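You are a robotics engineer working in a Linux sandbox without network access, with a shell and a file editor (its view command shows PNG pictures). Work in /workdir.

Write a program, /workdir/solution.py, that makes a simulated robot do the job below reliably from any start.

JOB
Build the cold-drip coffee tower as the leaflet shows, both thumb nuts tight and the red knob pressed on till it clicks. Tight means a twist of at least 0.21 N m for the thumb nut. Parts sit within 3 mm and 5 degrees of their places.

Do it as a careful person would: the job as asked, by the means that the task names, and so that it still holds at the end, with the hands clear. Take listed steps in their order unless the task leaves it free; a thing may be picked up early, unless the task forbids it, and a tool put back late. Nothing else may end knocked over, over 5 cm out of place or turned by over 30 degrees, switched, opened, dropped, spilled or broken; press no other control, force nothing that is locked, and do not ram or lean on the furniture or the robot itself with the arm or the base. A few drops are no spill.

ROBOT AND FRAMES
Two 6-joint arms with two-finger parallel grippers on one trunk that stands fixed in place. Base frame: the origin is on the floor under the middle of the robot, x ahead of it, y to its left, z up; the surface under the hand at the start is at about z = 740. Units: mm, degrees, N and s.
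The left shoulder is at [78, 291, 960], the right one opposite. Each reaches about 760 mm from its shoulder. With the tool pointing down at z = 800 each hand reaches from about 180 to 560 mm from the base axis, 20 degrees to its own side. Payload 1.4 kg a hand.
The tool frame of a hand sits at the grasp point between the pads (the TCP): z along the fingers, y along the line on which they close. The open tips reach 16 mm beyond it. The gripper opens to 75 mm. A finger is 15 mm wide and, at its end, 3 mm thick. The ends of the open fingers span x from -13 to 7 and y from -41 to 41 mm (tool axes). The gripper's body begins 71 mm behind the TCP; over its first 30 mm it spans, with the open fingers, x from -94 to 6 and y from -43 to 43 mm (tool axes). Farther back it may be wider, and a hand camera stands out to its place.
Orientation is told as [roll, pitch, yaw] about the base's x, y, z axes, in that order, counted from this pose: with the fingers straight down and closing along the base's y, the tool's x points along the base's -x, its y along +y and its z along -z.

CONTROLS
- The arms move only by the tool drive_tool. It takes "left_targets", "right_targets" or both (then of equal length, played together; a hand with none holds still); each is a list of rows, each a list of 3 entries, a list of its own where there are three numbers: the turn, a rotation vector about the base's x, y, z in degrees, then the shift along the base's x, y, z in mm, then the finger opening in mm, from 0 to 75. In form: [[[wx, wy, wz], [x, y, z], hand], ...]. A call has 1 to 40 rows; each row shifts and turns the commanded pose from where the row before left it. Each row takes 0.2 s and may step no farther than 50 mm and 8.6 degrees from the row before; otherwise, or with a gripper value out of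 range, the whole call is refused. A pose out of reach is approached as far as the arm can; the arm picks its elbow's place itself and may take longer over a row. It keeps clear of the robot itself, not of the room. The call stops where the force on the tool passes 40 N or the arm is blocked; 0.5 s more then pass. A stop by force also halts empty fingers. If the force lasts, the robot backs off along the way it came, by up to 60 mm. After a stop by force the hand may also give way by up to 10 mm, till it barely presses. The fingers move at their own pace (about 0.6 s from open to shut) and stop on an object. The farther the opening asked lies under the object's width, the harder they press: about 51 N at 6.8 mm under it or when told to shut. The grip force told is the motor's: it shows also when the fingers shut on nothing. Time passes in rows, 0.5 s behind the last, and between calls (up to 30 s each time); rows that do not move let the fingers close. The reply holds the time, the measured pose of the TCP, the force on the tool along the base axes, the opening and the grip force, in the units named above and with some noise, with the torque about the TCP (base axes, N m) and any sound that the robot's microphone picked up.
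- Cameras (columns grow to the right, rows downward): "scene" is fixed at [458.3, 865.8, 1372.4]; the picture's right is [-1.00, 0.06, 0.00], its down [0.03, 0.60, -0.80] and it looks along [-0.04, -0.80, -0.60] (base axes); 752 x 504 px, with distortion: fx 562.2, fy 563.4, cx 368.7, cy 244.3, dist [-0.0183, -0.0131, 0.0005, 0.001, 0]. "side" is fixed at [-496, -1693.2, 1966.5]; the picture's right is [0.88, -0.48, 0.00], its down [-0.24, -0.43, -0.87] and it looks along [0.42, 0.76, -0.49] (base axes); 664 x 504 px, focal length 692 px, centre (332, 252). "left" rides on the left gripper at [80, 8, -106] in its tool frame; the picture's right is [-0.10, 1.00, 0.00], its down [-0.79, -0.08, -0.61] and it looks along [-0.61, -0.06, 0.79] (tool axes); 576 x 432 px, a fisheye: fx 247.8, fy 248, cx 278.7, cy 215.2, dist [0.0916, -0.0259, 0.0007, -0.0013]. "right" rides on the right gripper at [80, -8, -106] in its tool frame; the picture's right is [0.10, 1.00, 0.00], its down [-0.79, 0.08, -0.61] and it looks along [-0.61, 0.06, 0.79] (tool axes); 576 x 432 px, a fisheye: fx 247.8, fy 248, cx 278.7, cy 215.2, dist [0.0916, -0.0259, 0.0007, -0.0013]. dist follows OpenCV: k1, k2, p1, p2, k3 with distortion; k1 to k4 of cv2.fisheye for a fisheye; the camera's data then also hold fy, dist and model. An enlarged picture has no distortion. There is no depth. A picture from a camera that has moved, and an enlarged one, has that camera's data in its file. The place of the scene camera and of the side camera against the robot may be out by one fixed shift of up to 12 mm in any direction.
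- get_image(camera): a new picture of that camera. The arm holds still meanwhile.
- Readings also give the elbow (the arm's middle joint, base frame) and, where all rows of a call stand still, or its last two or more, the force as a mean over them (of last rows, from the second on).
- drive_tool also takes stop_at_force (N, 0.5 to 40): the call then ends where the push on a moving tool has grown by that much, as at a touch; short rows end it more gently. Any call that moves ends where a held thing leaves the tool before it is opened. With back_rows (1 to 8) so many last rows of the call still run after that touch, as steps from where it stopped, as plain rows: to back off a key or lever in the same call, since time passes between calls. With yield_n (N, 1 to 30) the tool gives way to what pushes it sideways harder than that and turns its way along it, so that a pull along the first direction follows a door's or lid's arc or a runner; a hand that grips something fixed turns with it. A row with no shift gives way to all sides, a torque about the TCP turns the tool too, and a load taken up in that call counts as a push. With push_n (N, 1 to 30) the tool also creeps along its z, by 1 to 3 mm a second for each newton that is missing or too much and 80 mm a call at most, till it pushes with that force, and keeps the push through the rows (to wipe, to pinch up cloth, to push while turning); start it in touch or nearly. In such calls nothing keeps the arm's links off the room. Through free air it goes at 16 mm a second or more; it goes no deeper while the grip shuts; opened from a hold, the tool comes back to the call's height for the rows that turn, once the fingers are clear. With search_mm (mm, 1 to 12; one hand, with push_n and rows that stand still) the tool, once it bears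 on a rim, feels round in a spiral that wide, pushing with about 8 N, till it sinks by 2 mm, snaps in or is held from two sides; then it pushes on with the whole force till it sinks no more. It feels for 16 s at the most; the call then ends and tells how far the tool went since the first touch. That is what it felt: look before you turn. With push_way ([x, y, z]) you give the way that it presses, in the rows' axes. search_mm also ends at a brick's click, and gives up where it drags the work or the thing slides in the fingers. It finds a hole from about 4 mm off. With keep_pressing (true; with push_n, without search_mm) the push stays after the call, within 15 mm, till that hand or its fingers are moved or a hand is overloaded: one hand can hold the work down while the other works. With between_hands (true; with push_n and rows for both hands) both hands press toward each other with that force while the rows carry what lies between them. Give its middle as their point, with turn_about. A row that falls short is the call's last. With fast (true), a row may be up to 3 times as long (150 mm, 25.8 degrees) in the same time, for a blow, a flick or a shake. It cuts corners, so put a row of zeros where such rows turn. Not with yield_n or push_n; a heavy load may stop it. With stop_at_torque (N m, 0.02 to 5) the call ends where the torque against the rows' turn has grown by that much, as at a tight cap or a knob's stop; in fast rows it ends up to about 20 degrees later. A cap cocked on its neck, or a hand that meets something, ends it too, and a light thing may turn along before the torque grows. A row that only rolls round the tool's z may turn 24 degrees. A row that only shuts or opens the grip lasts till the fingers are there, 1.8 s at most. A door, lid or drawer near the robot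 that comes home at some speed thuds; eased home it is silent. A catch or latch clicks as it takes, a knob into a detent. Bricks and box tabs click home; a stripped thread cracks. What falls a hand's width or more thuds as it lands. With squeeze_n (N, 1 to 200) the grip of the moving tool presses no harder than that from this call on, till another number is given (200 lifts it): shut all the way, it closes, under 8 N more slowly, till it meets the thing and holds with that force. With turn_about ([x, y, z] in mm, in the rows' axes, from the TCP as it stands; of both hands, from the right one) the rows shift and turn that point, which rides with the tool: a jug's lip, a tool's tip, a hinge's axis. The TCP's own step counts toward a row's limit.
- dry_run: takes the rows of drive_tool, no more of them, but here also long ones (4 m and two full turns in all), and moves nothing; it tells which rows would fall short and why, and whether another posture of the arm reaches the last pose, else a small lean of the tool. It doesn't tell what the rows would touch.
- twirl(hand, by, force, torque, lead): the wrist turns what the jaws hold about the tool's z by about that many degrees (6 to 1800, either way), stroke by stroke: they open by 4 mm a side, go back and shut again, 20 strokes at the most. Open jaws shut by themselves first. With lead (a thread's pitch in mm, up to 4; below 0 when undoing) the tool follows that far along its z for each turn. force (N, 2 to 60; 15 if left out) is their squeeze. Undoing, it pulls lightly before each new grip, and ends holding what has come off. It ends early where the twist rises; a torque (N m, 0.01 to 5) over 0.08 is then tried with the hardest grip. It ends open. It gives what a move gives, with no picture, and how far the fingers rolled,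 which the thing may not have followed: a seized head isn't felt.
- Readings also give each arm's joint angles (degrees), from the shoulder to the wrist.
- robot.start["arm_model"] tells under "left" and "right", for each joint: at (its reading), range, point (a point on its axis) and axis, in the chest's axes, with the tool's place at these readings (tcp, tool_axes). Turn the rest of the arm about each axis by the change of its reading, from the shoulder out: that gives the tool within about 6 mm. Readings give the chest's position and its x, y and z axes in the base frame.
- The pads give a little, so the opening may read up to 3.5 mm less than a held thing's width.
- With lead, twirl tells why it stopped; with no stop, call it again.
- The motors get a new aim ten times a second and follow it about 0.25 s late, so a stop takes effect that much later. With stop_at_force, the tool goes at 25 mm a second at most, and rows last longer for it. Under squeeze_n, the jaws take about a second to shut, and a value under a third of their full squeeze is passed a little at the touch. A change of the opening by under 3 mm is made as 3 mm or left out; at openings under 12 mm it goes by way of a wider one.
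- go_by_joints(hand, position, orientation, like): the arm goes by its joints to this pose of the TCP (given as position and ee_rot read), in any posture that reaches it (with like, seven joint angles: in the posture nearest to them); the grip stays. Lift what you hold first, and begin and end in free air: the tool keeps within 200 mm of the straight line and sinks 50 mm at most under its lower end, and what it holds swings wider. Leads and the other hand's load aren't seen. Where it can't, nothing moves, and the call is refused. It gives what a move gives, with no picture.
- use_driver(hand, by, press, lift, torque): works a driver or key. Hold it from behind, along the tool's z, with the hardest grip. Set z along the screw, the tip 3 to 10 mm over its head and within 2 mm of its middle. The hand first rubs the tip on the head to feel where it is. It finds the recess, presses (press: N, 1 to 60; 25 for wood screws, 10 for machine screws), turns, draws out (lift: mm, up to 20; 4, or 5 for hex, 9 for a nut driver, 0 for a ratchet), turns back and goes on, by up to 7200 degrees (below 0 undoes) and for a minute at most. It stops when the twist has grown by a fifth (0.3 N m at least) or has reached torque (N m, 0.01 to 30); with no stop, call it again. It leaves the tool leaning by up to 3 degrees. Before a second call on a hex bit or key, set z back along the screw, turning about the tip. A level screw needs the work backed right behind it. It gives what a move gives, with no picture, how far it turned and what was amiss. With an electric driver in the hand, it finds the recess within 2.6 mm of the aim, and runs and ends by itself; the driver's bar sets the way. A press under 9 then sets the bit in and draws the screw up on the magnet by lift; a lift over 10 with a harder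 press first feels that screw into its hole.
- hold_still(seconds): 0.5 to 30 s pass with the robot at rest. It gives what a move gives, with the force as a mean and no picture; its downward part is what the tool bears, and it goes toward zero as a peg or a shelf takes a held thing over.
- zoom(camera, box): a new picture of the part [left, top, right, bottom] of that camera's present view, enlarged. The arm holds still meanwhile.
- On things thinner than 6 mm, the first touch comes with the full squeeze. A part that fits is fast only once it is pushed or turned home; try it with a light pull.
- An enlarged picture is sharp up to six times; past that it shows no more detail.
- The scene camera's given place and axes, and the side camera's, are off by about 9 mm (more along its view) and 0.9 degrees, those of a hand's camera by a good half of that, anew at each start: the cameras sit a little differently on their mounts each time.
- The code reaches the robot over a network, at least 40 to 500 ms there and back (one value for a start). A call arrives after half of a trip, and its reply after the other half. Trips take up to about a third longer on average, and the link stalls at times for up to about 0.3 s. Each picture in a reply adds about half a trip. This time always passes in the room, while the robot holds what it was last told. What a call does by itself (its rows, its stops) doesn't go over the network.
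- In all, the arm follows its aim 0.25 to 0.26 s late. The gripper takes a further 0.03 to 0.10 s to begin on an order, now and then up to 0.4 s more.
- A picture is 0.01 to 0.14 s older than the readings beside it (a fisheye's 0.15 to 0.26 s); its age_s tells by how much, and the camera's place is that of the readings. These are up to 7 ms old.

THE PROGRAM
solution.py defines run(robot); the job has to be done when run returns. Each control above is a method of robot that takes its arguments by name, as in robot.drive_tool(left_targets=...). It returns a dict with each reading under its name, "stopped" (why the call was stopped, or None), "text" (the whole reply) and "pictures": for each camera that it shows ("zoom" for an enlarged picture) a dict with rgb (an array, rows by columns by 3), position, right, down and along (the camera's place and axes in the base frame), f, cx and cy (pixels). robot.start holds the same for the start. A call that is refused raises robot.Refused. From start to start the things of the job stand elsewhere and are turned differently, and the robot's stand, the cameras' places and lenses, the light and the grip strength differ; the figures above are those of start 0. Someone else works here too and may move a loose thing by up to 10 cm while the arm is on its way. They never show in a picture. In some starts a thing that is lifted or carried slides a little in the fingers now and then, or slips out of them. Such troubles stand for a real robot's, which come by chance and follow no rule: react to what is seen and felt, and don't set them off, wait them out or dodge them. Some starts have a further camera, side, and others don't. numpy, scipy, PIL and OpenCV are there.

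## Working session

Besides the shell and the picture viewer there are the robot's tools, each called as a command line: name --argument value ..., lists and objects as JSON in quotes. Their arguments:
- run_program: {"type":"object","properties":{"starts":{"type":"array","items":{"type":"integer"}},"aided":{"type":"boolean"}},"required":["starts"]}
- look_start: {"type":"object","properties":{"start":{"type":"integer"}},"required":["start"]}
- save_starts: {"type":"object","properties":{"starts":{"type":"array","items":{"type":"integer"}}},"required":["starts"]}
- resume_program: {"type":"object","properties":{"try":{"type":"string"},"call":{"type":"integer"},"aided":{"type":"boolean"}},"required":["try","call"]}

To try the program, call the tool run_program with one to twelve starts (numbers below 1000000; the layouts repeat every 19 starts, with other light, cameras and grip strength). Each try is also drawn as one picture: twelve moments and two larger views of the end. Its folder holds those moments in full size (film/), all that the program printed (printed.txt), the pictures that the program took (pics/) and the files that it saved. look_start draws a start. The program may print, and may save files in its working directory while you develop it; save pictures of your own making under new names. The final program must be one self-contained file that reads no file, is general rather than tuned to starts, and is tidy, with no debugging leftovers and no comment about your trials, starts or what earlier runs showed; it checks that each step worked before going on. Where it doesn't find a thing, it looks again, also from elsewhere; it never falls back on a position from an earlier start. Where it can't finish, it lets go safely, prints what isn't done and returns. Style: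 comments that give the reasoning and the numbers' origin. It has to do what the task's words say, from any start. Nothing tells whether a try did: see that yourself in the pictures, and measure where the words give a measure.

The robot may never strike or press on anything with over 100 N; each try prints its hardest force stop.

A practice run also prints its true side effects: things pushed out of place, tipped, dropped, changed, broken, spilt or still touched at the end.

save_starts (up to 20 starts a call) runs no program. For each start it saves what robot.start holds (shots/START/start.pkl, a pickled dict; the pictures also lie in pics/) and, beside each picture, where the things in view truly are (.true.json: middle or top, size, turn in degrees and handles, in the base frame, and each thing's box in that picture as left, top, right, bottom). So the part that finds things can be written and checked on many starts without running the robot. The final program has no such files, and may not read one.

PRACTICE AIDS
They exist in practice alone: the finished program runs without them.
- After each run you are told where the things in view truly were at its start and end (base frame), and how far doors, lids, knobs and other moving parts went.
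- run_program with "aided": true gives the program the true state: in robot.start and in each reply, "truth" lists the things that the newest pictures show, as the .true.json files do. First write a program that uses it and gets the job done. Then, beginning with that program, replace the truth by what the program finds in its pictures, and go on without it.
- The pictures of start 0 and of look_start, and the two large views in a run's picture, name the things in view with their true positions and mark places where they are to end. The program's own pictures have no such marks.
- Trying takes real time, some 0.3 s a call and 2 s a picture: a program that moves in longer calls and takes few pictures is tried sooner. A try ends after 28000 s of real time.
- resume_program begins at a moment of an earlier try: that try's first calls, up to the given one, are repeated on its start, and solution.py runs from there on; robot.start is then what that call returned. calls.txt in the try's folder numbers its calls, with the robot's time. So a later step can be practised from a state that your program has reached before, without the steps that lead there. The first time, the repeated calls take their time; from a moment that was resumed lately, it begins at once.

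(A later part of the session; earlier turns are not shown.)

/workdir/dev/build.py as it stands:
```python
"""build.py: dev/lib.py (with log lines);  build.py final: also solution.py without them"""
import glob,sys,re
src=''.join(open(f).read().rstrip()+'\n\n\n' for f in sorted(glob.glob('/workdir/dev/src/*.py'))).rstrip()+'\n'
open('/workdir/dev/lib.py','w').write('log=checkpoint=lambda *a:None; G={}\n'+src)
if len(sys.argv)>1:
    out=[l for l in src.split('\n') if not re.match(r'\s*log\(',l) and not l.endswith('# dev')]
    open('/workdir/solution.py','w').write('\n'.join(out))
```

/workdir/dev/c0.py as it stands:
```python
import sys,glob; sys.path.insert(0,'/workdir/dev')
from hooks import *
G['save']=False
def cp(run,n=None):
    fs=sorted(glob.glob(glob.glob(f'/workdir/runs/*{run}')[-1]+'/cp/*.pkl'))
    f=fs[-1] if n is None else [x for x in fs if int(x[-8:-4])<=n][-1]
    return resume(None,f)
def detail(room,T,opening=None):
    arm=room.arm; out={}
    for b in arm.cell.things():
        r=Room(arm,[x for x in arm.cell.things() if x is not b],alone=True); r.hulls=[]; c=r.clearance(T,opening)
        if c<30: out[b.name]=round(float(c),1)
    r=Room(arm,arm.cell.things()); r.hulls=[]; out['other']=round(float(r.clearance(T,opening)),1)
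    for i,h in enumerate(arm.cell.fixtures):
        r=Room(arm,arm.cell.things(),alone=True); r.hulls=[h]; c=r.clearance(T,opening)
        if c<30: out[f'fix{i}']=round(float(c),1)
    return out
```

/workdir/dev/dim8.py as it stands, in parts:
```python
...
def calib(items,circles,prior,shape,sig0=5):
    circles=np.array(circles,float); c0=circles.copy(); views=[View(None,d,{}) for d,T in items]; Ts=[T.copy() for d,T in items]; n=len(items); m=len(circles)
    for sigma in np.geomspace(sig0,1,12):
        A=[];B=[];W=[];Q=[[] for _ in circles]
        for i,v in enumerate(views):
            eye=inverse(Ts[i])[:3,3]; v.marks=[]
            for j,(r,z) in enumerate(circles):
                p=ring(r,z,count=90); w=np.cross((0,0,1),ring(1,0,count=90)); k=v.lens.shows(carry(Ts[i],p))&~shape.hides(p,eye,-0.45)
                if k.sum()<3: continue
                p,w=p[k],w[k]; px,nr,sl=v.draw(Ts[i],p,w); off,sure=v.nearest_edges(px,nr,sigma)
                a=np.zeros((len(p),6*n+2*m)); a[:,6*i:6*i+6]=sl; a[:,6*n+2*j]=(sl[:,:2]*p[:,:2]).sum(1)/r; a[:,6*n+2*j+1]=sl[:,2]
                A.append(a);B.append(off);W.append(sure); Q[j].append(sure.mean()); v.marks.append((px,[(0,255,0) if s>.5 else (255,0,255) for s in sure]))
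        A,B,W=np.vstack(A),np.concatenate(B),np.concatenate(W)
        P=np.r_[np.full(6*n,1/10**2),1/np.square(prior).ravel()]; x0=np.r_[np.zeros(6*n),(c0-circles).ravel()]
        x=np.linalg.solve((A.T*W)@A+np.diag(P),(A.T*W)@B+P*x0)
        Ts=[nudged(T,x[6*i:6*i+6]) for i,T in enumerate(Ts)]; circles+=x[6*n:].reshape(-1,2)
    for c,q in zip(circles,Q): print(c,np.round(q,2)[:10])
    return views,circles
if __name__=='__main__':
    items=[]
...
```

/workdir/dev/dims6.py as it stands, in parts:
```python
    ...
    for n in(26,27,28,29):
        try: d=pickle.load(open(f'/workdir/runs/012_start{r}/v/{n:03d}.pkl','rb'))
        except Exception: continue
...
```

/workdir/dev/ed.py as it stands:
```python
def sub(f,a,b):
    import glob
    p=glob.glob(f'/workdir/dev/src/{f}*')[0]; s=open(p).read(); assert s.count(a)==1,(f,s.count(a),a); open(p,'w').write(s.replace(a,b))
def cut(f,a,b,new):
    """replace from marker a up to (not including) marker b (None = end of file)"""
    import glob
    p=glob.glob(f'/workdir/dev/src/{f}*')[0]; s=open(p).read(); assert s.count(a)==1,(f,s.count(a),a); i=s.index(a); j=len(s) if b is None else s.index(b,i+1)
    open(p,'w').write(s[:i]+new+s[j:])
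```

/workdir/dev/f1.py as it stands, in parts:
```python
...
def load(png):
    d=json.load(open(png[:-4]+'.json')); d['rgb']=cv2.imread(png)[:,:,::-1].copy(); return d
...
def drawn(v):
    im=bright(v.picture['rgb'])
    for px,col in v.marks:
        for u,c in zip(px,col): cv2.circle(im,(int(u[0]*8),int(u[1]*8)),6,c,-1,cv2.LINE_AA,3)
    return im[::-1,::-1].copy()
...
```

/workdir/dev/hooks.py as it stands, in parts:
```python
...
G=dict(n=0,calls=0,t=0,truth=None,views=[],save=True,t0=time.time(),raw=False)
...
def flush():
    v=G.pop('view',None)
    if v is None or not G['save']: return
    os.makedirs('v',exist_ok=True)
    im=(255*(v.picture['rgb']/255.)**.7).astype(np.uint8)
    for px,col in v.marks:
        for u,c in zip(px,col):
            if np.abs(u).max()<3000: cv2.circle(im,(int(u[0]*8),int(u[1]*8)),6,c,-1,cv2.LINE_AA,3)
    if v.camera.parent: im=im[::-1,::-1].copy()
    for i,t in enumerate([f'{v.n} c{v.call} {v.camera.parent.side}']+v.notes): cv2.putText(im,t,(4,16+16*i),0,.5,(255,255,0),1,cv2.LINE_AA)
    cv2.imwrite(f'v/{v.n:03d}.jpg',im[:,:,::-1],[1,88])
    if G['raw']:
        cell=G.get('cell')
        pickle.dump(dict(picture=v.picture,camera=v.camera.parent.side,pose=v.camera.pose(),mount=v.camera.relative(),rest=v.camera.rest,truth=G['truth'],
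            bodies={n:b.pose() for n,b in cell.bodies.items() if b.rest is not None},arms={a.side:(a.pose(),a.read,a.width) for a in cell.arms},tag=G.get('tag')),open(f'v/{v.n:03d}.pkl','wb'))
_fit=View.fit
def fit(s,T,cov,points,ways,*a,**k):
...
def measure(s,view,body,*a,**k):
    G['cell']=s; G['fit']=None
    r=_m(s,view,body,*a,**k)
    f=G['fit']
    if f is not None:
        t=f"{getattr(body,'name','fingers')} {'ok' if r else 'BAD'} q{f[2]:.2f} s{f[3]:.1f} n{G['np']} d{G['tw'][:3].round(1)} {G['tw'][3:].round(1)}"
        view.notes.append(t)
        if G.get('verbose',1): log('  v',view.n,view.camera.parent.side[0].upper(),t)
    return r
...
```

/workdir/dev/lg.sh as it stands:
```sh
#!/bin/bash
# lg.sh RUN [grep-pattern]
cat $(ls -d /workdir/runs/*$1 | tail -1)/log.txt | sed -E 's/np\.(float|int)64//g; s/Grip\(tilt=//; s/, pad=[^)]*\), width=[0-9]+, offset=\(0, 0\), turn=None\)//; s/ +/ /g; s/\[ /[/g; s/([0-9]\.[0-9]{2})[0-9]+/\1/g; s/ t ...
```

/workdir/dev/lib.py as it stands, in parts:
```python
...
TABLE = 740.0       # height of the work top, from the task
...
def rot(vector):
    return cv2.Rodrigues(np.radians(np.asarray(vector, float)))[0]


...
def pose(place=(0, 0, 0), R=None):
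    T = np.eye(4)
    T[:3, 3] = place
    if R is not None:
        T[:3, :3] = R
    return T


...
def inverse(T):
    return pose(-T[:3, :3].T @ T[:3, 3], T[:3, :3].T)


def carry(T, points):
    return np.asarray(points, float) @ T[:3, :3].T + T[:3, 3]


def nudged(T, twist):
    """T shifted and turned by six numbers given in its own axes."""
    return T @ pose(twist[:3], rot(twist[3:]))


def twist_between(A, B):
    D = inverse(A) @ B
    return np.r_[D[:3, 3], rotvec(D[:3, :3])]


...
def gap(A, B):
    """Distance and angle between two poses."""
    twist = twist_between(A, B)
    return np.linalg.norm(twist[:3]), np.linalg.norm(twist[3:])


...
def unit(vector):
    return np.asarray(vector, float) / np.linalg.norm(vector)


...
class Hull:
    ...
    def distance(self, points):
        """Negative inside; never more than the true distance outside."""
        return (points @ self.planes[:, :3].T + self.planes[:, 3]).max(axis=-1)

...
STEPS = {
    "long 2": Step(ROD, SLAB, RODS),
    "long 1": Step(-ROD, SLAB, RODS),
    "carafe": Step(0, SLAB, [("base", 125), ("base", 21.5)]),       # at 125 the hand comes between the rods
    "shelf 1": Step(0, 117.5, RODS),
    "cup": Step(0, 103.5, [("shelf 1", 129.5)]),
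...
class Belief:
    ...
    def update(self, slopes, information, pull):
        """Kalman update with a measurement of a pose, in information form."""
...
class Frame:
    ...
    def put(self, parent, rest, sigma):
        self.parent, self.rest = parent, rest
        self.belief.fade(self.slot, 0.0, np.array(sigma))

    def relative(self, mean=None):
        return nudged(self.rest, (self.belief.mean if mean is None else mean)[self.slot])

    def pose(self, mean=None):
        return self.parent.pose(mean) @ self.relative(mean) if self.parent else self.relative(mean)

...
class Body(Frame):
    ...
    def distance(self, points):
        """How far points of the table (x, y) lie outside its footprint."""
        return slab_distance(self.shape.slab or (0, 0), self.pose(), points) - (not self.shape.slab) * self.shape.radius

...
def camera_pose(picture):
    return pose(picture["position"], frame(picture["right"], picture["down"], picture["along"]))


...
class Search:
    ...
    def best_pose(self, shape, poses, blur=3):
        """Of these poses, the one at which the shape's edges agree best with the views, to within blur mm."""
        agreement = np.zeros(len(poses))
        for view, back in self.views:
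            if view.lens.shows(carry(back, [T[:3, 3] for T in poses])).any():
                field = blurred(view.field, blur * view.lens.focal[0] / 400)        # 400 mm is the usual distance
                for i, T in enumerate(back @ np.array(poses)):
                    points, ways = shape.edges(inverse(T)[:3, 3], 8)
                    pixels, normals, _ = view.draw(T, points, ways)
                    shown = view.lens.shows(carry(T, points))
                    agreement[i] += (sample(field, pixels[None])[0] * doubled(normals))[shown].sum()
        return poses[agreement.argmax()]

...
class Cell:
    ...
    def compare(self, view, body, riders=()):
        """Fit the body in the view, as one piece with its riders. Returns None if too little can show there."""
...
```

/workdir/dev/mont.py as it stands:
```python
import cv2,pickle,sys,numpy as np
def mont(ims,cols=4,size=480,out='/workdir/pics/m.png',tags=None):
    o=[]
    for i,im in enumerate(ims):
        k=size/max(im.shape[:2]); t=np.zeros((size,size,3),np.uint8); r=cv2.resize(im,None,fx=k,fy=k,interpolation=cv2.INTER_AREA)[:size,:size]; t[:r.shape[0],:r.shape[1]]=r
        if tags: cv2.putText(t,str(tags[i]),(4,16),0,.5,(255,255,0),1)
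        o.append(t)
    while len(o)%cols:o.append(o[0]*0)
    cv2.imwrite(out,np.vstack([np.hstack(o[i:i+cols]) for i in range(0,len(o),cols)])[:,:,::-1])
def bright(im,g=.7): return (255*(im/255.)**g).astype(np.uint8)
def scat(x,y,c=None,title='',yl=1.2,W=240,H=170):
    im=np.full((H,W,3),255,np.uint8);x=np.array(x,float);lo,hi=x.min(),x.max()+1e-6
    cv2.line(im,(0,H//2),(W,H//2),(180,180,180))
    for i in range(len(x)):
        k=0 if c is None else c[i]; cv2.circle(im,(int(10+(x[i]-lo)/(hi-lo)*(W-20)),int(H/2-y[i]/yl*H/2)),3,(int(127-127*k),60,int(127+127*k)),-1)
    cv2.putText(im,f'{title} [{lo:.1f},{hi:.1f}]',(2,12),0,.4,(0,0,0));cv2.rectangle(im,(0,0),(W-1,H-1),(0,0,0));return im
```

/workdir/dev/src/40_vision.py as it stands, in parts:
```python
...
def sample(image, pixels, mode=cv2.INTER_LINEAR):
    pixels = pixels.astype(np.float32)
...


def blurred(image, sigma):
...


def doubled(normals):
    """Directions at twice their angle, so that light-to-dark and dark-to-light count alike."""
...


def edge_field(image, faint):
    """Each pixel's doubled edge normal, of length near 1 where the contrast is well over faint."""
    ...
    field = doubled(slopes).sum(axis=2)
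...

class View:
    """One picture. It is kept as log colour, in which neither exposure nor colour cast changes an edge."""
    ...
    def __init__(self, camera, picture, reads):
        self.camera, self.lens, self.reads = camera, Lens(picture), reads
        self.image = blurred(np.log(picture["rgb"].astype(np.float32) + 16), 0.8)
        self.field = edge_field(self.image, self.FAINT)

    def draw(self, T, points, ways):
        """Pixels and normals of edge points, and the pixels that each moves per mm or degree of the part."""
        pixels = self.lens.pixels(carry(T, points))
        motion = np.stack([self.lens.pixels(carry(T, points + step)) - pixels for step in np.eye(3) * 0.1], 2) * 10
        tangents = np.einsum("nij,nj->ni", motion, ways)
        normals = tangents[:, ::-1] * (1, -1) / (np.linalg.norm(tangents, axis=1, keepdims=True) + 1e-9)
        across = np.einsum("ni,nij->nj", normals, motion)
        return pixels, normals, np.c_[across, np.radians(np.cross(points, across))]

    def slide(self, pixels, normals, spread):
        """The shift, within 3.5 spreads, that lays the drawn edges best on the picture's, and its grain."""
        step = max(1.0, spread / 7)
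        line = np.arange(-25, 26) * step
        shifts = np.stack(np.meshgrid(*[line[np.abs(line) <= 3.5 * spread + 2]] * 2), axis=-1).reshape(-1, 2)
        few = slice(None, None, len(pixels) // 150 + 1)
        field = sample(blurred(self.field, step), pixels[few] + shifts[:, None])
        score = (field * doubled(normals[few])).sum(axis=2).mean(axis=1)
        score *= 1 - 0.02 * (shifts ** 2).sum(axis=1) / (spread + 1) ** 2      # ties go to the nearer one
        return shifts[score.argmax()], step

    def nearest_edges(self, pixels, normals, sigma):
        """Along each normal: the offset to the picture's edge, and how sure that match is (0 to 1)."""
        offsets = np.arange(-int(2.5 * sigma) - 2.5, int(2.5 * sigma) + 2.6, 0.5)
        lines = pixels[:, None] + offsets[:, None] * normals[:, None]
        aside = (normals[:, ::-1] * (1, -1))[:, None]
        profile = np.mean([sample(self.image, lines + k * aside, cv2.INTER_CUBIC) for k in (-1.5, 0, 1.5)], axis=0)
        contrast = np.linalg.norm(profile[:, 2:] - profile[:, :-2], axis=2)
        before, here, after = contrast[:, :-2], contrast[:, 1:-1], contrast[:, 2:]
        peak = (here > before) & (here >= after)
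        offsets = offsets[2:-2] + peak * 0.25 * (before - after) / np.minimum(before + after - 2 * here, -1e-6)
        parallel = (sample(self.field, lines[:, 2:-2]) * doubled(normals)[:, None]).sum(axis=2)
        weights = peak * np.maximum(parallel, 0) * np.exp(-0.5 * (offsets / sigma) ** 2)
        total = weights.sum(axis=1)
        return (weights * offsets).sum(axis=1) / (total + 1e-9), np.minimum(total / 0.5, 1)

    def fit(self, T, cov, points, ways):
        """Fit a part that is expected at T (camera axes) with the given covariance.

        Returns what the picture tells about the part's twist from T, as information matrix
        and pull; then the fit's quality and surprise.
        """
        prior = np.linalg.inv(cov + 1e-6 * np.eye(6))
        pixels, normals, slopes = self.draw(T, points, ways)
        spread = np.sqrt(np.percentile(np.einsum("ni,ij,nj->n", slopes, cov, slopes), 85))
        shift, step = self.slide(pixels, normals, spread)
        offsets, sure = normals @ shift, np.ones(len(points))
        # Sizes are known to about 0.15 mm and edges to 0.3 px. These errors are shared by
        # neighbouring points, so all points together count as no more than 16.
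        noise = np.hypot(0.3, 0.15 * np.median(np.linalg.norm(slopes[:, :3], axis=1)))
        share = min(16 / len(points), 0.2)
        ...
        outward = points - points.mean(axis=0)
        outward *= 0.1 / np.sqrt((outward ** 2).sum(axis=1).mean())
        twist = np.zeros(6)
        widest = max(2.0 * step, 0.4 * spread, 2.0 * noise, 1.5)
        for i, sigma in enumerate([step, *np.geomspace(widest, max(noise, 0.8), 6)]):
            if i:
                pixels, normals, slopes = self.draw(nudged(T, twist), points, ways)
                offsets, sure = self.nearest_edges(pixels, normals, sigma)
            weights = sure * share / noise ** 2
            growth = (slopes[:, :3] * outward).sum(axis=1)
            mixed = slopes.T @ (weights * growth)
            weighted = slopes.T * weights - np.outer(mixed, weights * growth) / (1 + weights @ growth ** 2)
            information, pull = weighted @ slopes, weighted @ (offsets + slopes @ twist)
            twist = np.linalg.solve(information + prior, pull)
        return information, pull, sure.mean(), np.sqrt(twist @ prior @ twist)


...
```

```bash
cd /workdir; cp dev/src/40_vision.py /tmp/40_old.py; python3 - <<'E'
import sys; sys.path.insert(0,'dev')
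from ed import *
cut('40','    def draw(self, T, points, ways):','    def nearest_edges','''    def draw(self, T, points, ways):
        """Pixels and normals of edge points, and how the pixels move per mm or degree of the part."""
        pixels = self.lens.pixels(carry(T, points))
        motion = np.stack([self.lens.pixels(carry(T, points + step)) - pixels for step in np.eye(3) * 0.1], 2) * 10
        tangents = np.einsum("nij,nj->ni", motion, ways)
        normals = tangents[:, ::-1] * (1, -1) / (np.linalg.norm(tangents, axis=1, keepdims=True) + 1e-9)
        return pixels, normals, np.dstack([motion, np.radians(np.cross(points[:, None], motion))])

    def agreement(self, pixels, normals, blur):
        """How well edges at these pixels lie along the picture's, to within blur pixels."""
        blur = 2 ** round(np.log2(max(blur, 1)))
        if blur not in self.fields:
            self.fields[blur] = blurred(self.field, blur).astype(np.float32)
        return np.einsum("...nk,nk->...n", sample(self.fields[blur], pixels), doubled(normals).astype(np.float32))

    def search(self, pixels, normals, motion, cov):
        """The twist that lays the drawn edges best on the picture's.

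        Rods and rims have many parallel edges, each a false fit to get stuck on. So twists
        are drawn from all that the covariance allows, and the best breed in ever finer steps.
        """
        chance, root = np.random.default_rng(0), np.linalg.cholesky(cov)
        few = chance.permutation(len(pixels))[:130]
        pixels, normals, motion = pixels[few], normals[few], motion[few] @ root
        across = np.einsum("ni,nij->nj", normals, motion)
        spread = np.percentile(np.linalg.norm(across, axis=1), 85)
        motion = motion.reshape(-1, 6).T.astype(np.float32)
        draws = 1.5 * chance.normal(size=(int(np.clip(300 * spread, 600, 4000)), 6))
        for step in np.geomspace(max(spread / 3, 1.5), 0.7, 4 + int(spread > 10)):
            moved = pixels + (draws.astype(np.float32) @ motion).reshape(len(draws), -1, 2)
            score = np.maximum(self.agreement(moved, normals, step * 0.7), 0).mean(axis=1)
            order = np.argsort(-score * (1 - 0.004 * (draws ** 2).sum(axis=1)))     # ties go to the nearer one
            best = draws[order[0]]
            scatter = np.linalg.cholesky(np.linalg.inv(2 * np.eye(6) + across.T @ across / len(few) / (step / 2) ** 2))
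            draws = draws[order[:40]]
            draws = np.vstack([draws, draws.repeat(25, axis=0) + chance.normal(size=(1000, 6)) @ scatter.T])
        return root @ best

''')
sub('40','''        self.field = edge_field(self.image, self.FAINT)
''','''        self.field, self.fields = edge_field(self.image, self.FAINT), {}
''')
cut('40','        prior = np.linalg.inv(cov','            weights = sure * share','''        cov = cov + 1e-6 * np.eye(6)
        prior = np.linalg.inv(cov)
        pixels, normals, motion = self.draw(T, points, ways)
        twist = self.search(pixels, normals, motion, cov)
        # Sizes are known to about 0.15 mm and edges to 0.3 px. These errors are shared by
        # neighbouring points, so all points together count as no more than 16.
        noise = np.hypot(0.3, 0.15 * self.lens.focal[0] / np.linalg.norm(carry(T, points), axis=1).mean())
        share = min(16 / len(points), 0.2)
        # Growing the part by 0.1 mm is a seventh unknown: it keeps size from passing for distance.
        outward = points - points.mean(axis=0)
        outward *= 0.1 / np.sqrt((outward ** 2).sum(axis=1).mean())
        for sigma in np.geomspace(max(3 * noise, 2.5), max(noise, 0.8), 5):
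            pixels, normals, motion = self.draw(nudged(T, twist), points, ways)
            slopes = np.einsum("ni,nij->nj", normals, motion)
            offsets, sure = self.nearest_edges(pixels, normals, sigma)
''')
sub('45','''                field = blurred(view.field, blur * view.lens.focal[0] / 400)        # 400 mm is the usual distance
''','')
sub('45','''                    agreement[i] += (sample(field, pixels[None])[0] * doubled(normals))[shown].sum()
''','''                    within = blur * view.lens.focal[0] / 400        # 400 mm is the usual distance
                    agreement[i] += view.agreement(pixels[None], normals, within)[0, shown].sum()
''')
E
sed -i 's/px,nr,sl=v.draw(Ts\[i\],p,w);/px,nr,sl=v.draw(Ts[i],p,w); sl=np.einsum("ni,nij->nj",nr,sl);/' dev/dim8.py
python3 dev/build.py
cat > dev/ft.py <<'E'
"""fit repeatability on raw views: ft.py RUN a-b"""
import sys,glob; sys.path.insert(0,'/workdir/dev')
from c0 import *; from f1 import drawn; from mont import mont
def scene(run,n,cell):
    d=pickle.load(open(glob.glob(f'/workdir/runs/*{run}')[-1]+f'/v/{n:03d}.pkl','rb')); A={a.side:a for a in cell.arms}
    for s,(P,read,w) in d['arms'].items(): A[s].pose=(lambda mean=None,P=P:P); A[s].width=w; A[s].held=None
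    base=d['bodies']['base']; tower=[]; held=[]
    for name,b in cell.bodies.items():
        if name not in d['bodies']: b.rest=None; continue
        P=d['bodies'][name]
        if name in STEPS:
            N=base@pose((STEPS[name].x,0,STEPS[name].foot)); M=base@pose((-STEPS[name].x,0,STEPS[name].foot))
            e=[np.linalg.norm(X[:3,3]-P[:3,3]) for X in (N,M)]
            if min(e)<3: P=(N,M)[int(np.argmin(e))]; tower.append(b)
            elif P[2,3]>TABLE+13: held.append(b)
        b.put(None,P,[.01]*6)
    arm=A[d['camera']]; return d,View(arm.camera,d['picture'],{}),tower,held
def edges(cell,view,body,riders):
    got={}
    def grab(T,cov,p,w): got.update(T=T,p=p,w=w); return None,None,0,0
    view.fit=grab; r=cell.compare(view,body,riders); del view.fit
    return got if r else None
def covs(T,kind):
    """camera errors plus part's own"""
    L=np.zeros((6,6))
    for i in range(6): L[:,i]=twist_between(T,pose(np.eye(6)[i,:3]*.01,rot(np.eye(6)[i,3:]*.01))@T)*100
    return L@np.diag([1,1,1,.3,.3,.3])**2@L.T+np.diag([1.5,1.5,.02,.01,.01,1] if kind=='base' else [1.5,1.5,1.5,1.5,1.5,.5])**2
if __name__=='__main__':
    run=sys.argv[1]; a,b=map(int,sys.argv[2].split('-')); cell,_,_=cp(run); rng=np.random.default_rng(0); ims=[]; tot=[]; t0=0; nf=0
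    for n in range(a,b+1):
        d,view,tower,held=scene(run,n,cell); base=cell.bodies['base']
        if not held or np.linalg.norm(held[0].pose()[:2,3]-base.pose()[:2,3])>80: continue
        out=[]; bad=False
        for body,riders in ((base,tower),(held[0],())):
            g=edges(cell,view,body,riders)
            if not g: continue
            cov=covs(g['T'],body.kind); res=[]; key=carry(inverse(body.pose()),held[0].pose()[:3,3]); marks=[]
            for k in range(6):
                T=nudged(g['T'],rng.multivariate_normal(np.zeros(6),cov)); view.marks=[]; t=time.time(); f=view.fit(T,cov,g['p'],g['w']); t0+=time.time()-t; nf+=1
                X=carry(nudged(T,G['tw']),key); res.append((f[2],X[:2]/X[2]*np.linalg.norm(carry(g['T'],key)))); marks.append(view.marks[0])
            q=np.array([r[0] for r in res]); e=np.array([np.linalg.norm(r[1]-res[q.argmax()][1]) for r in res]); tot+=list(e)
            out.append(marks[q.argmax()]); bad|=(e>.7).any() or q.max()<.65
            if (e>.7).any() or q.max()<.65: print(n,body.name,len(g['p']),q,e.round(1))
        view.marks=out
        if bad: ims.append((n,drawn(view)))
    tot=np.array(tot); print('fits',len(tot),'>0.7:',(tot>.7).mean(),'>1.5:',(tot>1.5).mean(),'median',np.median(tot),'ms',1000*t0/nf)
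    if ims: mont([i for n,i in ims[:12]],cols=4,size=450,tags=[n for n,i in ims[:12]])
E
python3 dev/ft.py 018_start10 45-136
```

```text
46 base 56 [0.31 0.28 0.26 0.29 0.3  0.28] [0.  6.6 0.4 0.3 0.4 0.2]
46 long 2 110 [0.82 0.9  0.91 0.83 0.91 0.91] [13.4  1.9  1.7 16.5  0.   0.6]
48 base 49 [0.96 0.93 0.91 0.9  0.96 0.96] [0.  0.2 1.4 1.8 3.7 0.1]
49 base 41 [0.79 0.78 0.74 0.77 0.79 0.76] [3.5 3.5 0.2 3.7 0.  5.1]
50 base 47 [0.98 0.97 0.89 0.92 0.88 0.95] [0.  1.  2.6 2.8 4.2 1. ]
51 base 30 [0.84 0.87 0.78 0.84 0.85 0.91] [2.8 0.9 3.5 3.  1.1 0. ]
52 base 47 [0.96 0.97 0.96 0.95 0.96 0.98] [1.4 1.4 2.1 1.9 3.2 0. ]
54 base 24 [0.42 0.29 0.41 0.24 0.2  0.42] [0.6 7.9 0.4 7.8 8.  0. ]
54 long 1 107 [0.86 0.86 0.85 1.   0.86 0.92] [16.4 16.4 18.2  0.  16.5  6.2]
56 base 21 [0.75 0.77 0.82 0.69 0.73 0.78] [4.6 1.6 0.  5.4 2.8 4. ]
57 base 124 [0.87 0.84 0.88 0.87 0.87 0.83] [0.1 0.1 0.  0.2 0.1 1. ]
58 base 22 [0.82 0.82 0.91 0.83 0.83 0.91] [1.1 1.5 0.1 1.5 2.1 0. ]
60 base 22 [0.88 0.93 0.91 0.81 0.93 0.83] [0.5 0.  0.3 2.9 1.3 2.5]
61 base 89 [0.92 0.91 0.93 0.92 0.91 0.92] [1.1 0.3 0.  1.1 0.8 0.7]
62 base 22 [0.89 0.8  0.86 0.82 0.79 0.85] [0.  1.6 0.5 1.1 2.3 4.3]
63 base 81 [0.92 0.93 0.92 0.89 0.91 0.93] [1.4 0.1 0.4 0.9 0.6 0. ]
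65 base 138 [0.85 0.89 0.89 0.89 0.86 0.89] [1.6 0.  1.3 0.4 1.9 1.2]
66 base 22 [0.71 0.79 0.88 0.62 0.79 0.81] [3.1 5.1 0.  6.2 4.1 1.9]
67 base 72 [0.93 0.88 0.9  0.92 0.92 0.93] [0.  0.8 1.1 0.1 0.2 0.4]
68 base 20 [0.74 0.94 0.94 0.92 0.86 0.95] [1.6 0.8 0.3 0.5 2.3 0. ]
70 base 540 [0.15 0.16 0.15 0.14 0.15 0.15] [0.9 0.  5.5 5.5 5.5 4.4]
70 carafe 503 [0.55 0.58 0.55 0.55 0.56 0.64] [0.3 0.1 0.2 0.3 0.3 0. ]
72 base 605 [0.48 0.51 0.51 0.51 0.52 0.49] [1.9 1.2 1.1 0.9 0.  1.3]
72 carafe 511 [0.61 0.64 0.63 0.64 0.64 0.61] [0.1 0.  0.  0.  0.1 0.1]
74 base 564 [0.64 0.81 0.73 0.83 0.85 0.83] [1.4 0.2 0.9 0.1 0.  0.1]
74 carafe 543 [0.62 0.6  0.65 0.62 0.59 0.63] [0.  0.1 0.  0.1 0.1 0.1]
76 base 507 [0.24 0.25 0.25 0.24 0.29 0.24] [0.6 1.1 0.6 3.3 0.  0.7]
76 carafe 557 [0.63 0.64 0.64 0.62 0.63 0.63] [0.  0.  0.1 0.1 0.1 0.1]
77 carafe 408 [0.56 0.58 0.59 0.56 0.58 0.56] [0.4 0.3 0.  0.4 0.3 0.4]
82 base 330 [0.24 0.27 0.24 0.24 0.23 0.26] [8.5 0.  8.6 8.9 1.4 1.1]
83 base 249 [0.85 0.83 0.85 0.85 0.84 0.85] [0.7 0.4 0.1 0.  0.4 0.1]
84 base 313 [0.66 0.65 0.65 0.65 0.65 0.65] [0.  0.1 0.8 0.3 0.4 1. ]
86 base 304 [0.82 0.83 0.83 0.83 0.81 0.82] [0.5 0.4 0.1 0.  1.  0.6]
88 base 310 [0.82 0.81 0.81 0.82 0.8  0.82] [0.2 0.2 0.3 0.8 0.7 0. ]
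92 base 317 [0.8  0.8  0.79 0.79 0.8  0.79] [0.  1.4 0.3 0.4 0.3 0.4]
94 base 280 [0.81 0.87 0.84 0.87 0.86 0.87] [1.3 0.  2.  0.2 0.5 0.2]
96 base 281 [0.87 0.87 0.87 0.84 0.87 0.87] [0.2 0.3 0.2 1.4 0.  0.2]
98 base 288 [0.29 0.27 0.24 0.28 0.26 0.29] [0.  2.6 2.8 3.1 7.8 2.5]
98 cup 184 [0.57 0.96 0.58 0.97 0.56 0.97] [ 9.9  0.4 10.3  0.   9.5  0.3]
100 base 293 [0.47 0.5  0.5  0.43 0.49 0.52] [12.1  0.3  4.7 10.   4.5  0. ]
102 base 292 [0.55 0.55 0.54 0.58 0.55 0.59] [0.7 0.9 0.9 0.9 0.8 0. ]
104 base 290 [0.71 0.73 0.81 0.71 0.72 0.79] [0.9 0.7 0.  0.7 1.  0.2]
106 base 454 [0.11 0.11 0.11 0.08 0.1  0.05] [1.3 0.  3.8 3.8 0.8 7.9]
108 base 507 [0.42 0.4  0.4  0.47 0.39 0.39] [2.7 5.3 5.3 0.  5.9 1.2]
110 base 491 [0.54 0.59 0.59 0.56 0.55 0.62] [1.  0.1 0.4 0.6 0.3 0. ]
114 base 239 [0.26 0.24 0.25 0.27 0.25 0.23] [10.5  8.9  9.2  0.   1.   9.1]
115 base 48 [0.72 0.75 0.74 0.67 0.75 0.75] [0.1 0.  0.2 6.9 0.3 0.1]
116 base 425 [0.37 0.4  0.34 0.45 0.4  0.38] [ 8.1  9.9 10.6  0.  10.1 10.3]
117 base 45 [0.74 0.75 0.68 0.77 0.41 0.62] [2.2 3.1 1.2 0.  7.7 1.7]
118 base 346 [0.59 0.52 0.58 0.68 0.54 0.6 ] [4.5 2.5 4.3 0.  4.3 4. ]
119 base 41 [0.49 0.64 0.46 0.37 0.45 0.47] [7.9 0.  9.9 7.5 7.4 7.2]
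120 base 321 [0.74 0.72 0.63 0.62 0.73 0.75] [0.2 0.6 4.  4.2 0.4 0. ]
122 base 34 [0.33 0.23 0.31 0.23 0.32 0.31] [0.  6.1 0.4 6.1 2.8 2.3]
122 short 1 119 [0.92 0.78 0.92 0.88 0.92 0.89] [ 0.  16.1  0.1  0.2  0.1  0.1]
124 base 48 [0.73 0.77 0.74 0.7  0.69 0.69] [0.2 0.  1.5 0.7 2.1 1. ]
124 short 1 109 [0.8  0.75 0.78 0.78 0.77 0.79] [0.  0.3 0.2 0.2 4.3 0.2]
125 base 389 [0.7  0.7  0.69 0.69 0.7  0.69] [0.5 0.  0.9 0.8 0.7 0.7]
126 base 34 [0.92 0.93 0.92 0.9  0.93 0.95] [0.5 0.5 2.3 2.  1.7 0. ]
128 base 36 [0.87 0.88 0.93 0.96 0.93 0.95] [2.  1.9 1.2 0.  0.2 0.1]
128 short 1 122 [0.7  0.83 0.85 0.76 0.85 0.84] [4.9 0.  0.1 0.3 0.  0.3]
129 base 421 [0.69 0.71 0.71 0.68 0.69 0.7 ] [0.6 0.  0.4 0.5 1.  0.6]
130 base 32 [0.97 0.87 0.94 0.84 0.97 0.97] [1.4 2.4 2.1 3.4 0.1 0. ]
130 short 1 130 [0.86 0.84 0.73 0.8  0.82 0.74] [0.  0.  0.2 0.1 0.1 4.7]
132 base 602 [0.09 0.1  0.11 0.1  0.1  0.11] [1.5 1.  0.  1.4 2.3 2.7]
132 disc 396 [0.85 0.88 0.88 0.49 0.88 0.85] [0.1 0.  0.  1.8 0.1 0.1]
133 base 893 [0.5  0.5  0.5  0.49 0.47 0.51] [0.2 0.4 0.  0.2 0.1 0. ]
134 base 581 [0.37 0.22 0.26 0.24 0.45 0.44] [1.8 8.7 8.9 8.6 0.  0.4]
135 base 868 [0.6  0.54 0.52 0.59 0.58 0.57] [0.  0.3 0.3 0.1 0.2 0.2]
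135 disc 328 [0.61 0.62 0.62 0.63 0.63 0.63] [0.1 0.  0.1 0.1 0.  0. ]
136 base 551 [0.5  0.53 0.53 0.53 0.52 0.54] [0.1 0.1 0.1 0.2 0.4 0. ]
fits 960 >0.7: 0.20208333333333334 >1.5: 0.13333333333333333 median 0.1347375947875622 ms 20.358002185821533
```

```bash
cd /workdir; python3 - <<'E'
s=open('dev/hooks.py').read()
old=s[s.index("    if G['raw']:\n        cell=G.get('cell')"):s.index("_fit=View.fit")]
s=s.replace(old,'''    if G['raw'] and hasattr(v,'snap'): pickle.dump(dict(picture=v.picture,**v.snap),open(f'v/{v.n:03d}.pkl','wb'))
def snap(v,cell):
    v.snap=dict(camera=v.camera.parent.side,pose=v.camera.pose(),mount=v.camera.relative(),rest=v.camera.rest,truth=G['truth'],
            bodies={n:b.pose() for n,b in cell.bodies.items() if b.rest is not None},arms={a.side:(a.pose(),a.read,a.width) for a in cell.arms},tag=G.get('tag'))
''')
s=s.replace("    f=G['fit']\n    if f is not None:\n","    f=G['fit']\n    if view and G['raw']: snap(view,s)\n    if f is not None:\n")
open('dev/hooks.py','w').write(s)
s=open('dev/ft.py').read()
s=s.replace("        out=[]; bad=False\n","        out=[]; bad=False\n        if gap(camera_pose(d['picture']),d['arms'][d['camera']][1]@d['rest'])[0]>1: continue\n")
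s=s.replace("e=np.array([np.linalg.norm(r[1]-res[q.argmax()][1]) for r in res])","up=unit(g['T'][:2,2]); wv=0.2 if body is base and len(g['p'])<150 else 1; M=np.array([up[::-1]*(1,-1),up*wv]); e=np.array([np.linalg.norm(M@(r[1]-res[q.argmax()][1])) for r in res])")
open('dev/ft.py','w').write(s)
E
python3 dev/ft.py 018_start10 45-136
```

```text
49 base 41 [0.84 0.79 0.79 0.78 0.77 0.8 ] [0.  1.2 1.2 1.2 1.6 0.5]
52 base 47 [0.86 0.94 0.91 0.89 0.96 0.96] [1.4 0.6 0.8 1.5 0.6 0. ]
77 carafe 408 [0.57 0.58 0.54 0.55 0.51 0.59] [0.1 0.1 0.2 0.2 0.3 0. ]
85 base 255 [0.87 0.87 0.88 0.88 0.87 0.88] [0.2 0.9 0.  0.6 0.5 0. ]
91 base 253 [0.87 0.88 0.88 0.87 0.87 0.88] [0.2 0.4 0.  0.7 0.5 0.1]
103 cup 108 [0.86 0.86 0.88 0.88 0.85 0.87] [0.8 0.8 0.  0.4 1.1 0.1]
104 base 290 [0.78 0.73 0.79 0.71 0.77 0.73] [0.1 1.  0.  0.6 0.1 0.6]
115 base 48 [0.7  0.67 0.75 0.74 0.72 0.44] [0.3 1.4 0.  0.1 0.1 7.6]
117 base 45 [0.72 0.84 0.72 0.68 0.73 0.56] [0.4 0.  0.6 0.8 0.1 7.3]
119 base 41 [0.48 0.5  0.43 0.47 0.45 0.7 ] [7.8 7.7 7.7 7.6 7.8 0. ]
120 base 321 [0.73 0.74 0.6  0.73 0.64 0.63] [0.2 0.  4.6 0.4 4.3 4.2]
130 short 1 130 [0.67 0.81 0.79 0.71 0.8  0.82] [4.6 0.1 0.1 4.8 0.1 0. ]
133 base 893 [0.51 0.49 0.53 0.52 0.51 0.61] [2.4 2.4 2.5 2.4 2.4 0. ]
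135 base 868 [0.5  0.52 0.57 0.58 0.52 0.51] [2.3 0.2 0.3 0.  2.3 0.3]
135 disc 328 [0.62 0.62 0.56 0.62 0.61 0.61] [0.  0.  0.2 0.  0.1 0.1]
136 base 551 [0.54 0.52 0.53 0.53 0.53 0.54] [0.  0.  0.2 0.1 0.  0.1]
fits 528 >0.7: 0.06439393939393939 >1.5: 0.03977272727272727 median 0.10816751154030464 ms 26.297988765167467
```

View /workdir/pics/m.png

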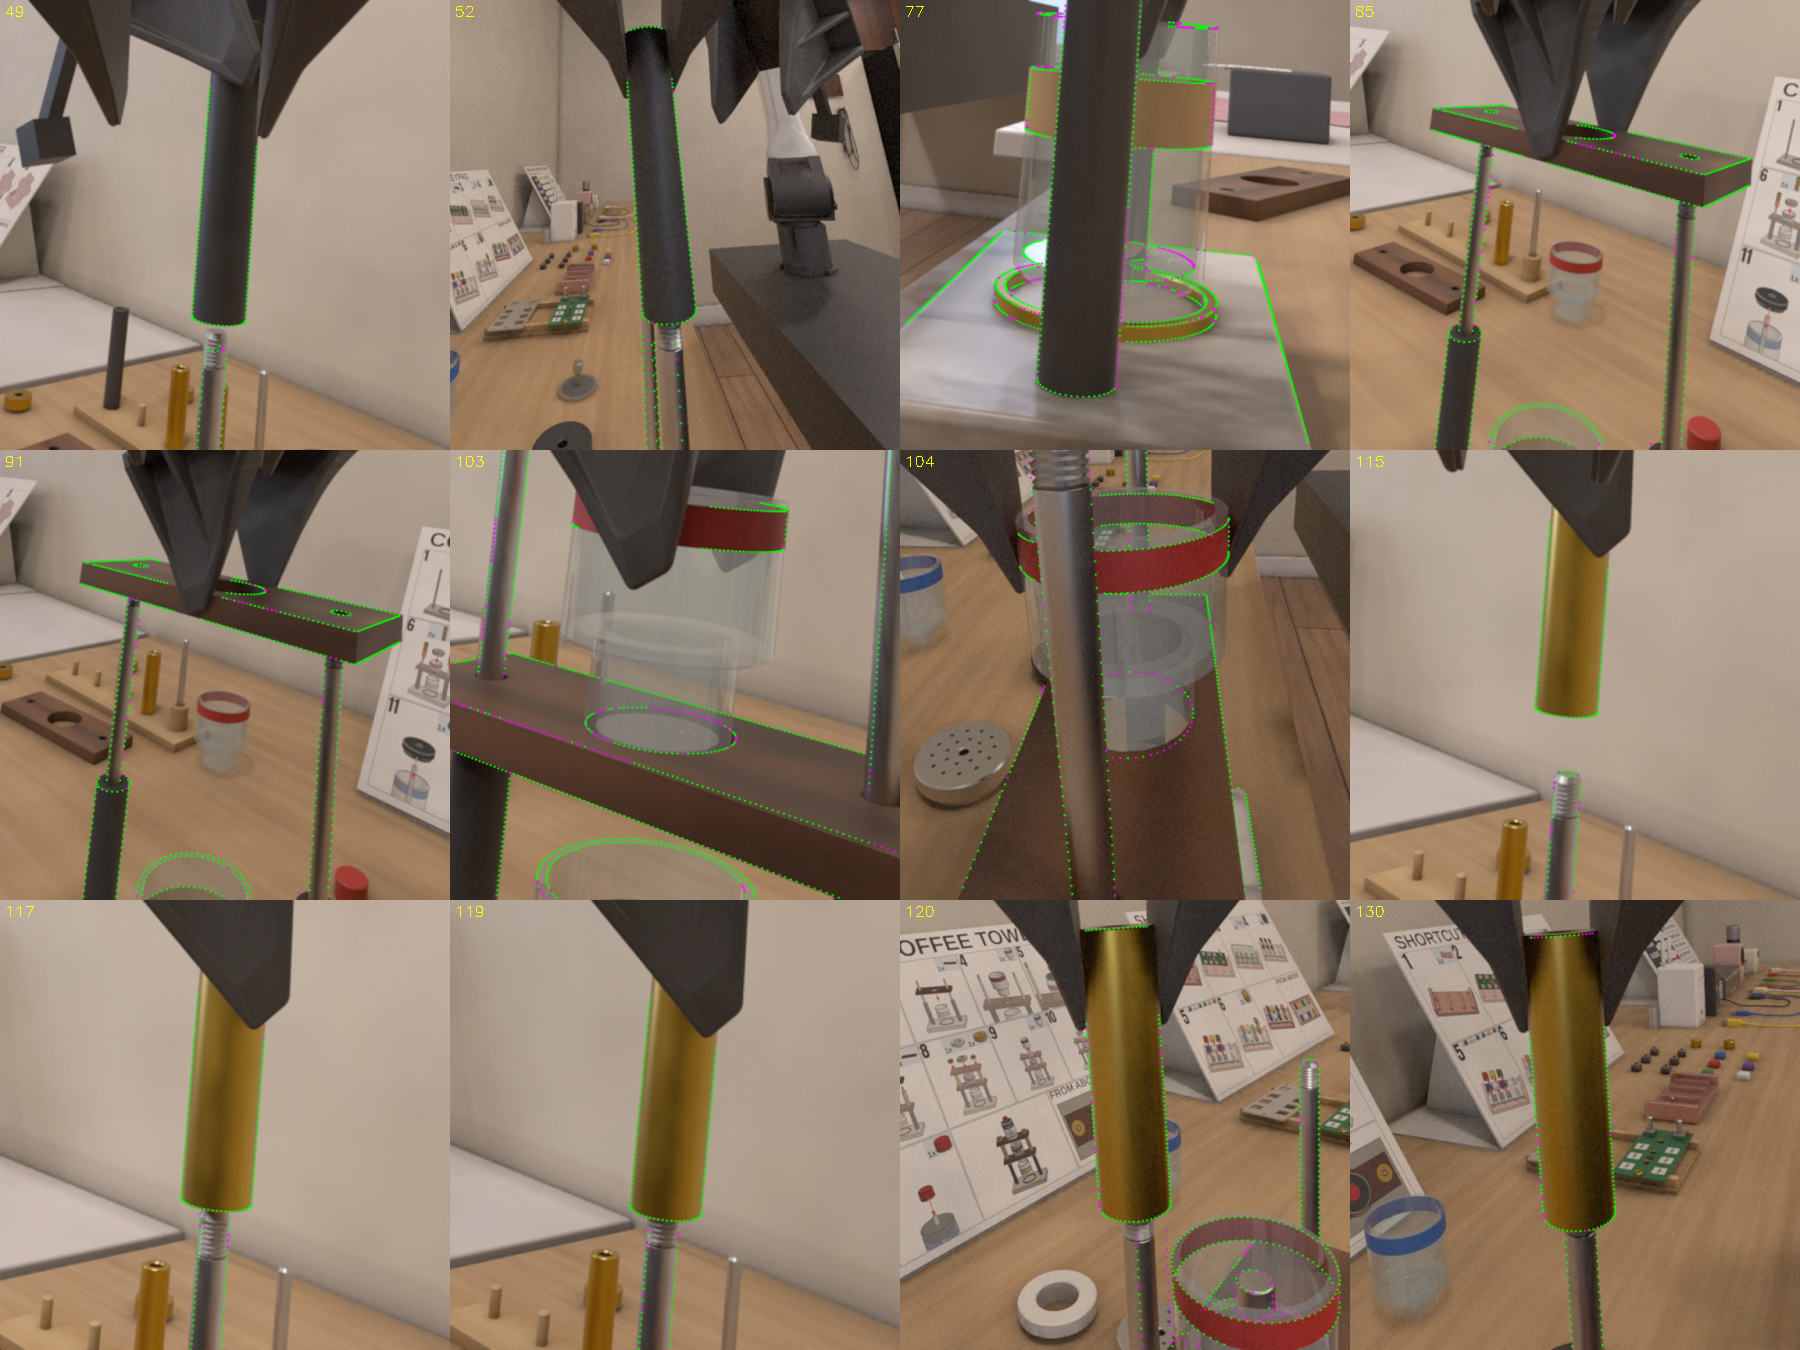

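```bash
cd /workdir; dev/lg.sh 018_start10 | grep -E " v [0-9]+ . (cup|mesh|disc) " | cut -c1-60 | awk '{printf "%s %s %s %s | ", $4,$5,$6,$8}'; python3 - <<'E'
import sys,glob,pickle; sys.path.insert(0,'/workdir/dev')
from mont import *
ims=[]
for n in (97,98,99,101,105,106,107,110):
    d=pickle.load(open(f'/workdir/runs/018_start10/v/{n:03d}.pkl','rb')); ims.append(bright(d['picture']['rgb'])[::-1,::-1].copy())
mont(ims,cols=4,size=480,tags=(97,98,99,101,105,106,107,110))
E
```

```text
35 R disc q0.87 | 36 R disc q0.86 | 37 R disc q0.85 | 38 R disc q0.90 | 97 L cup q0.96 | 98 L cup q0.94 | 99 R cup q0.70 | 100 L cup q0.55 | 101 R cup q0.73 | 102 L cup q0.55 | 103 R cup q0.85 | 104 L cup q0.83 | 105 R mesh q0.93 | 106 R mesh q0.95 | 107 L cup q0.88 | 107 L mesh q0.78 | 108 R cup q0.85 | 108 R mesh q0.61 | 109 L cup q0.86 | 109 L mesh q0.83 | 110 R cup q0.88 | 110 R mesh q0.60 | 111 L cup q0.52 | 111 L mesh q0.82 | 112 R cup q0.49 | 112 R mesh q0.62 | 131 R disc q0.86 | 132 R disc q0.88 | 133 L cup q0.70 | 133 L disc q0.68 | 
```

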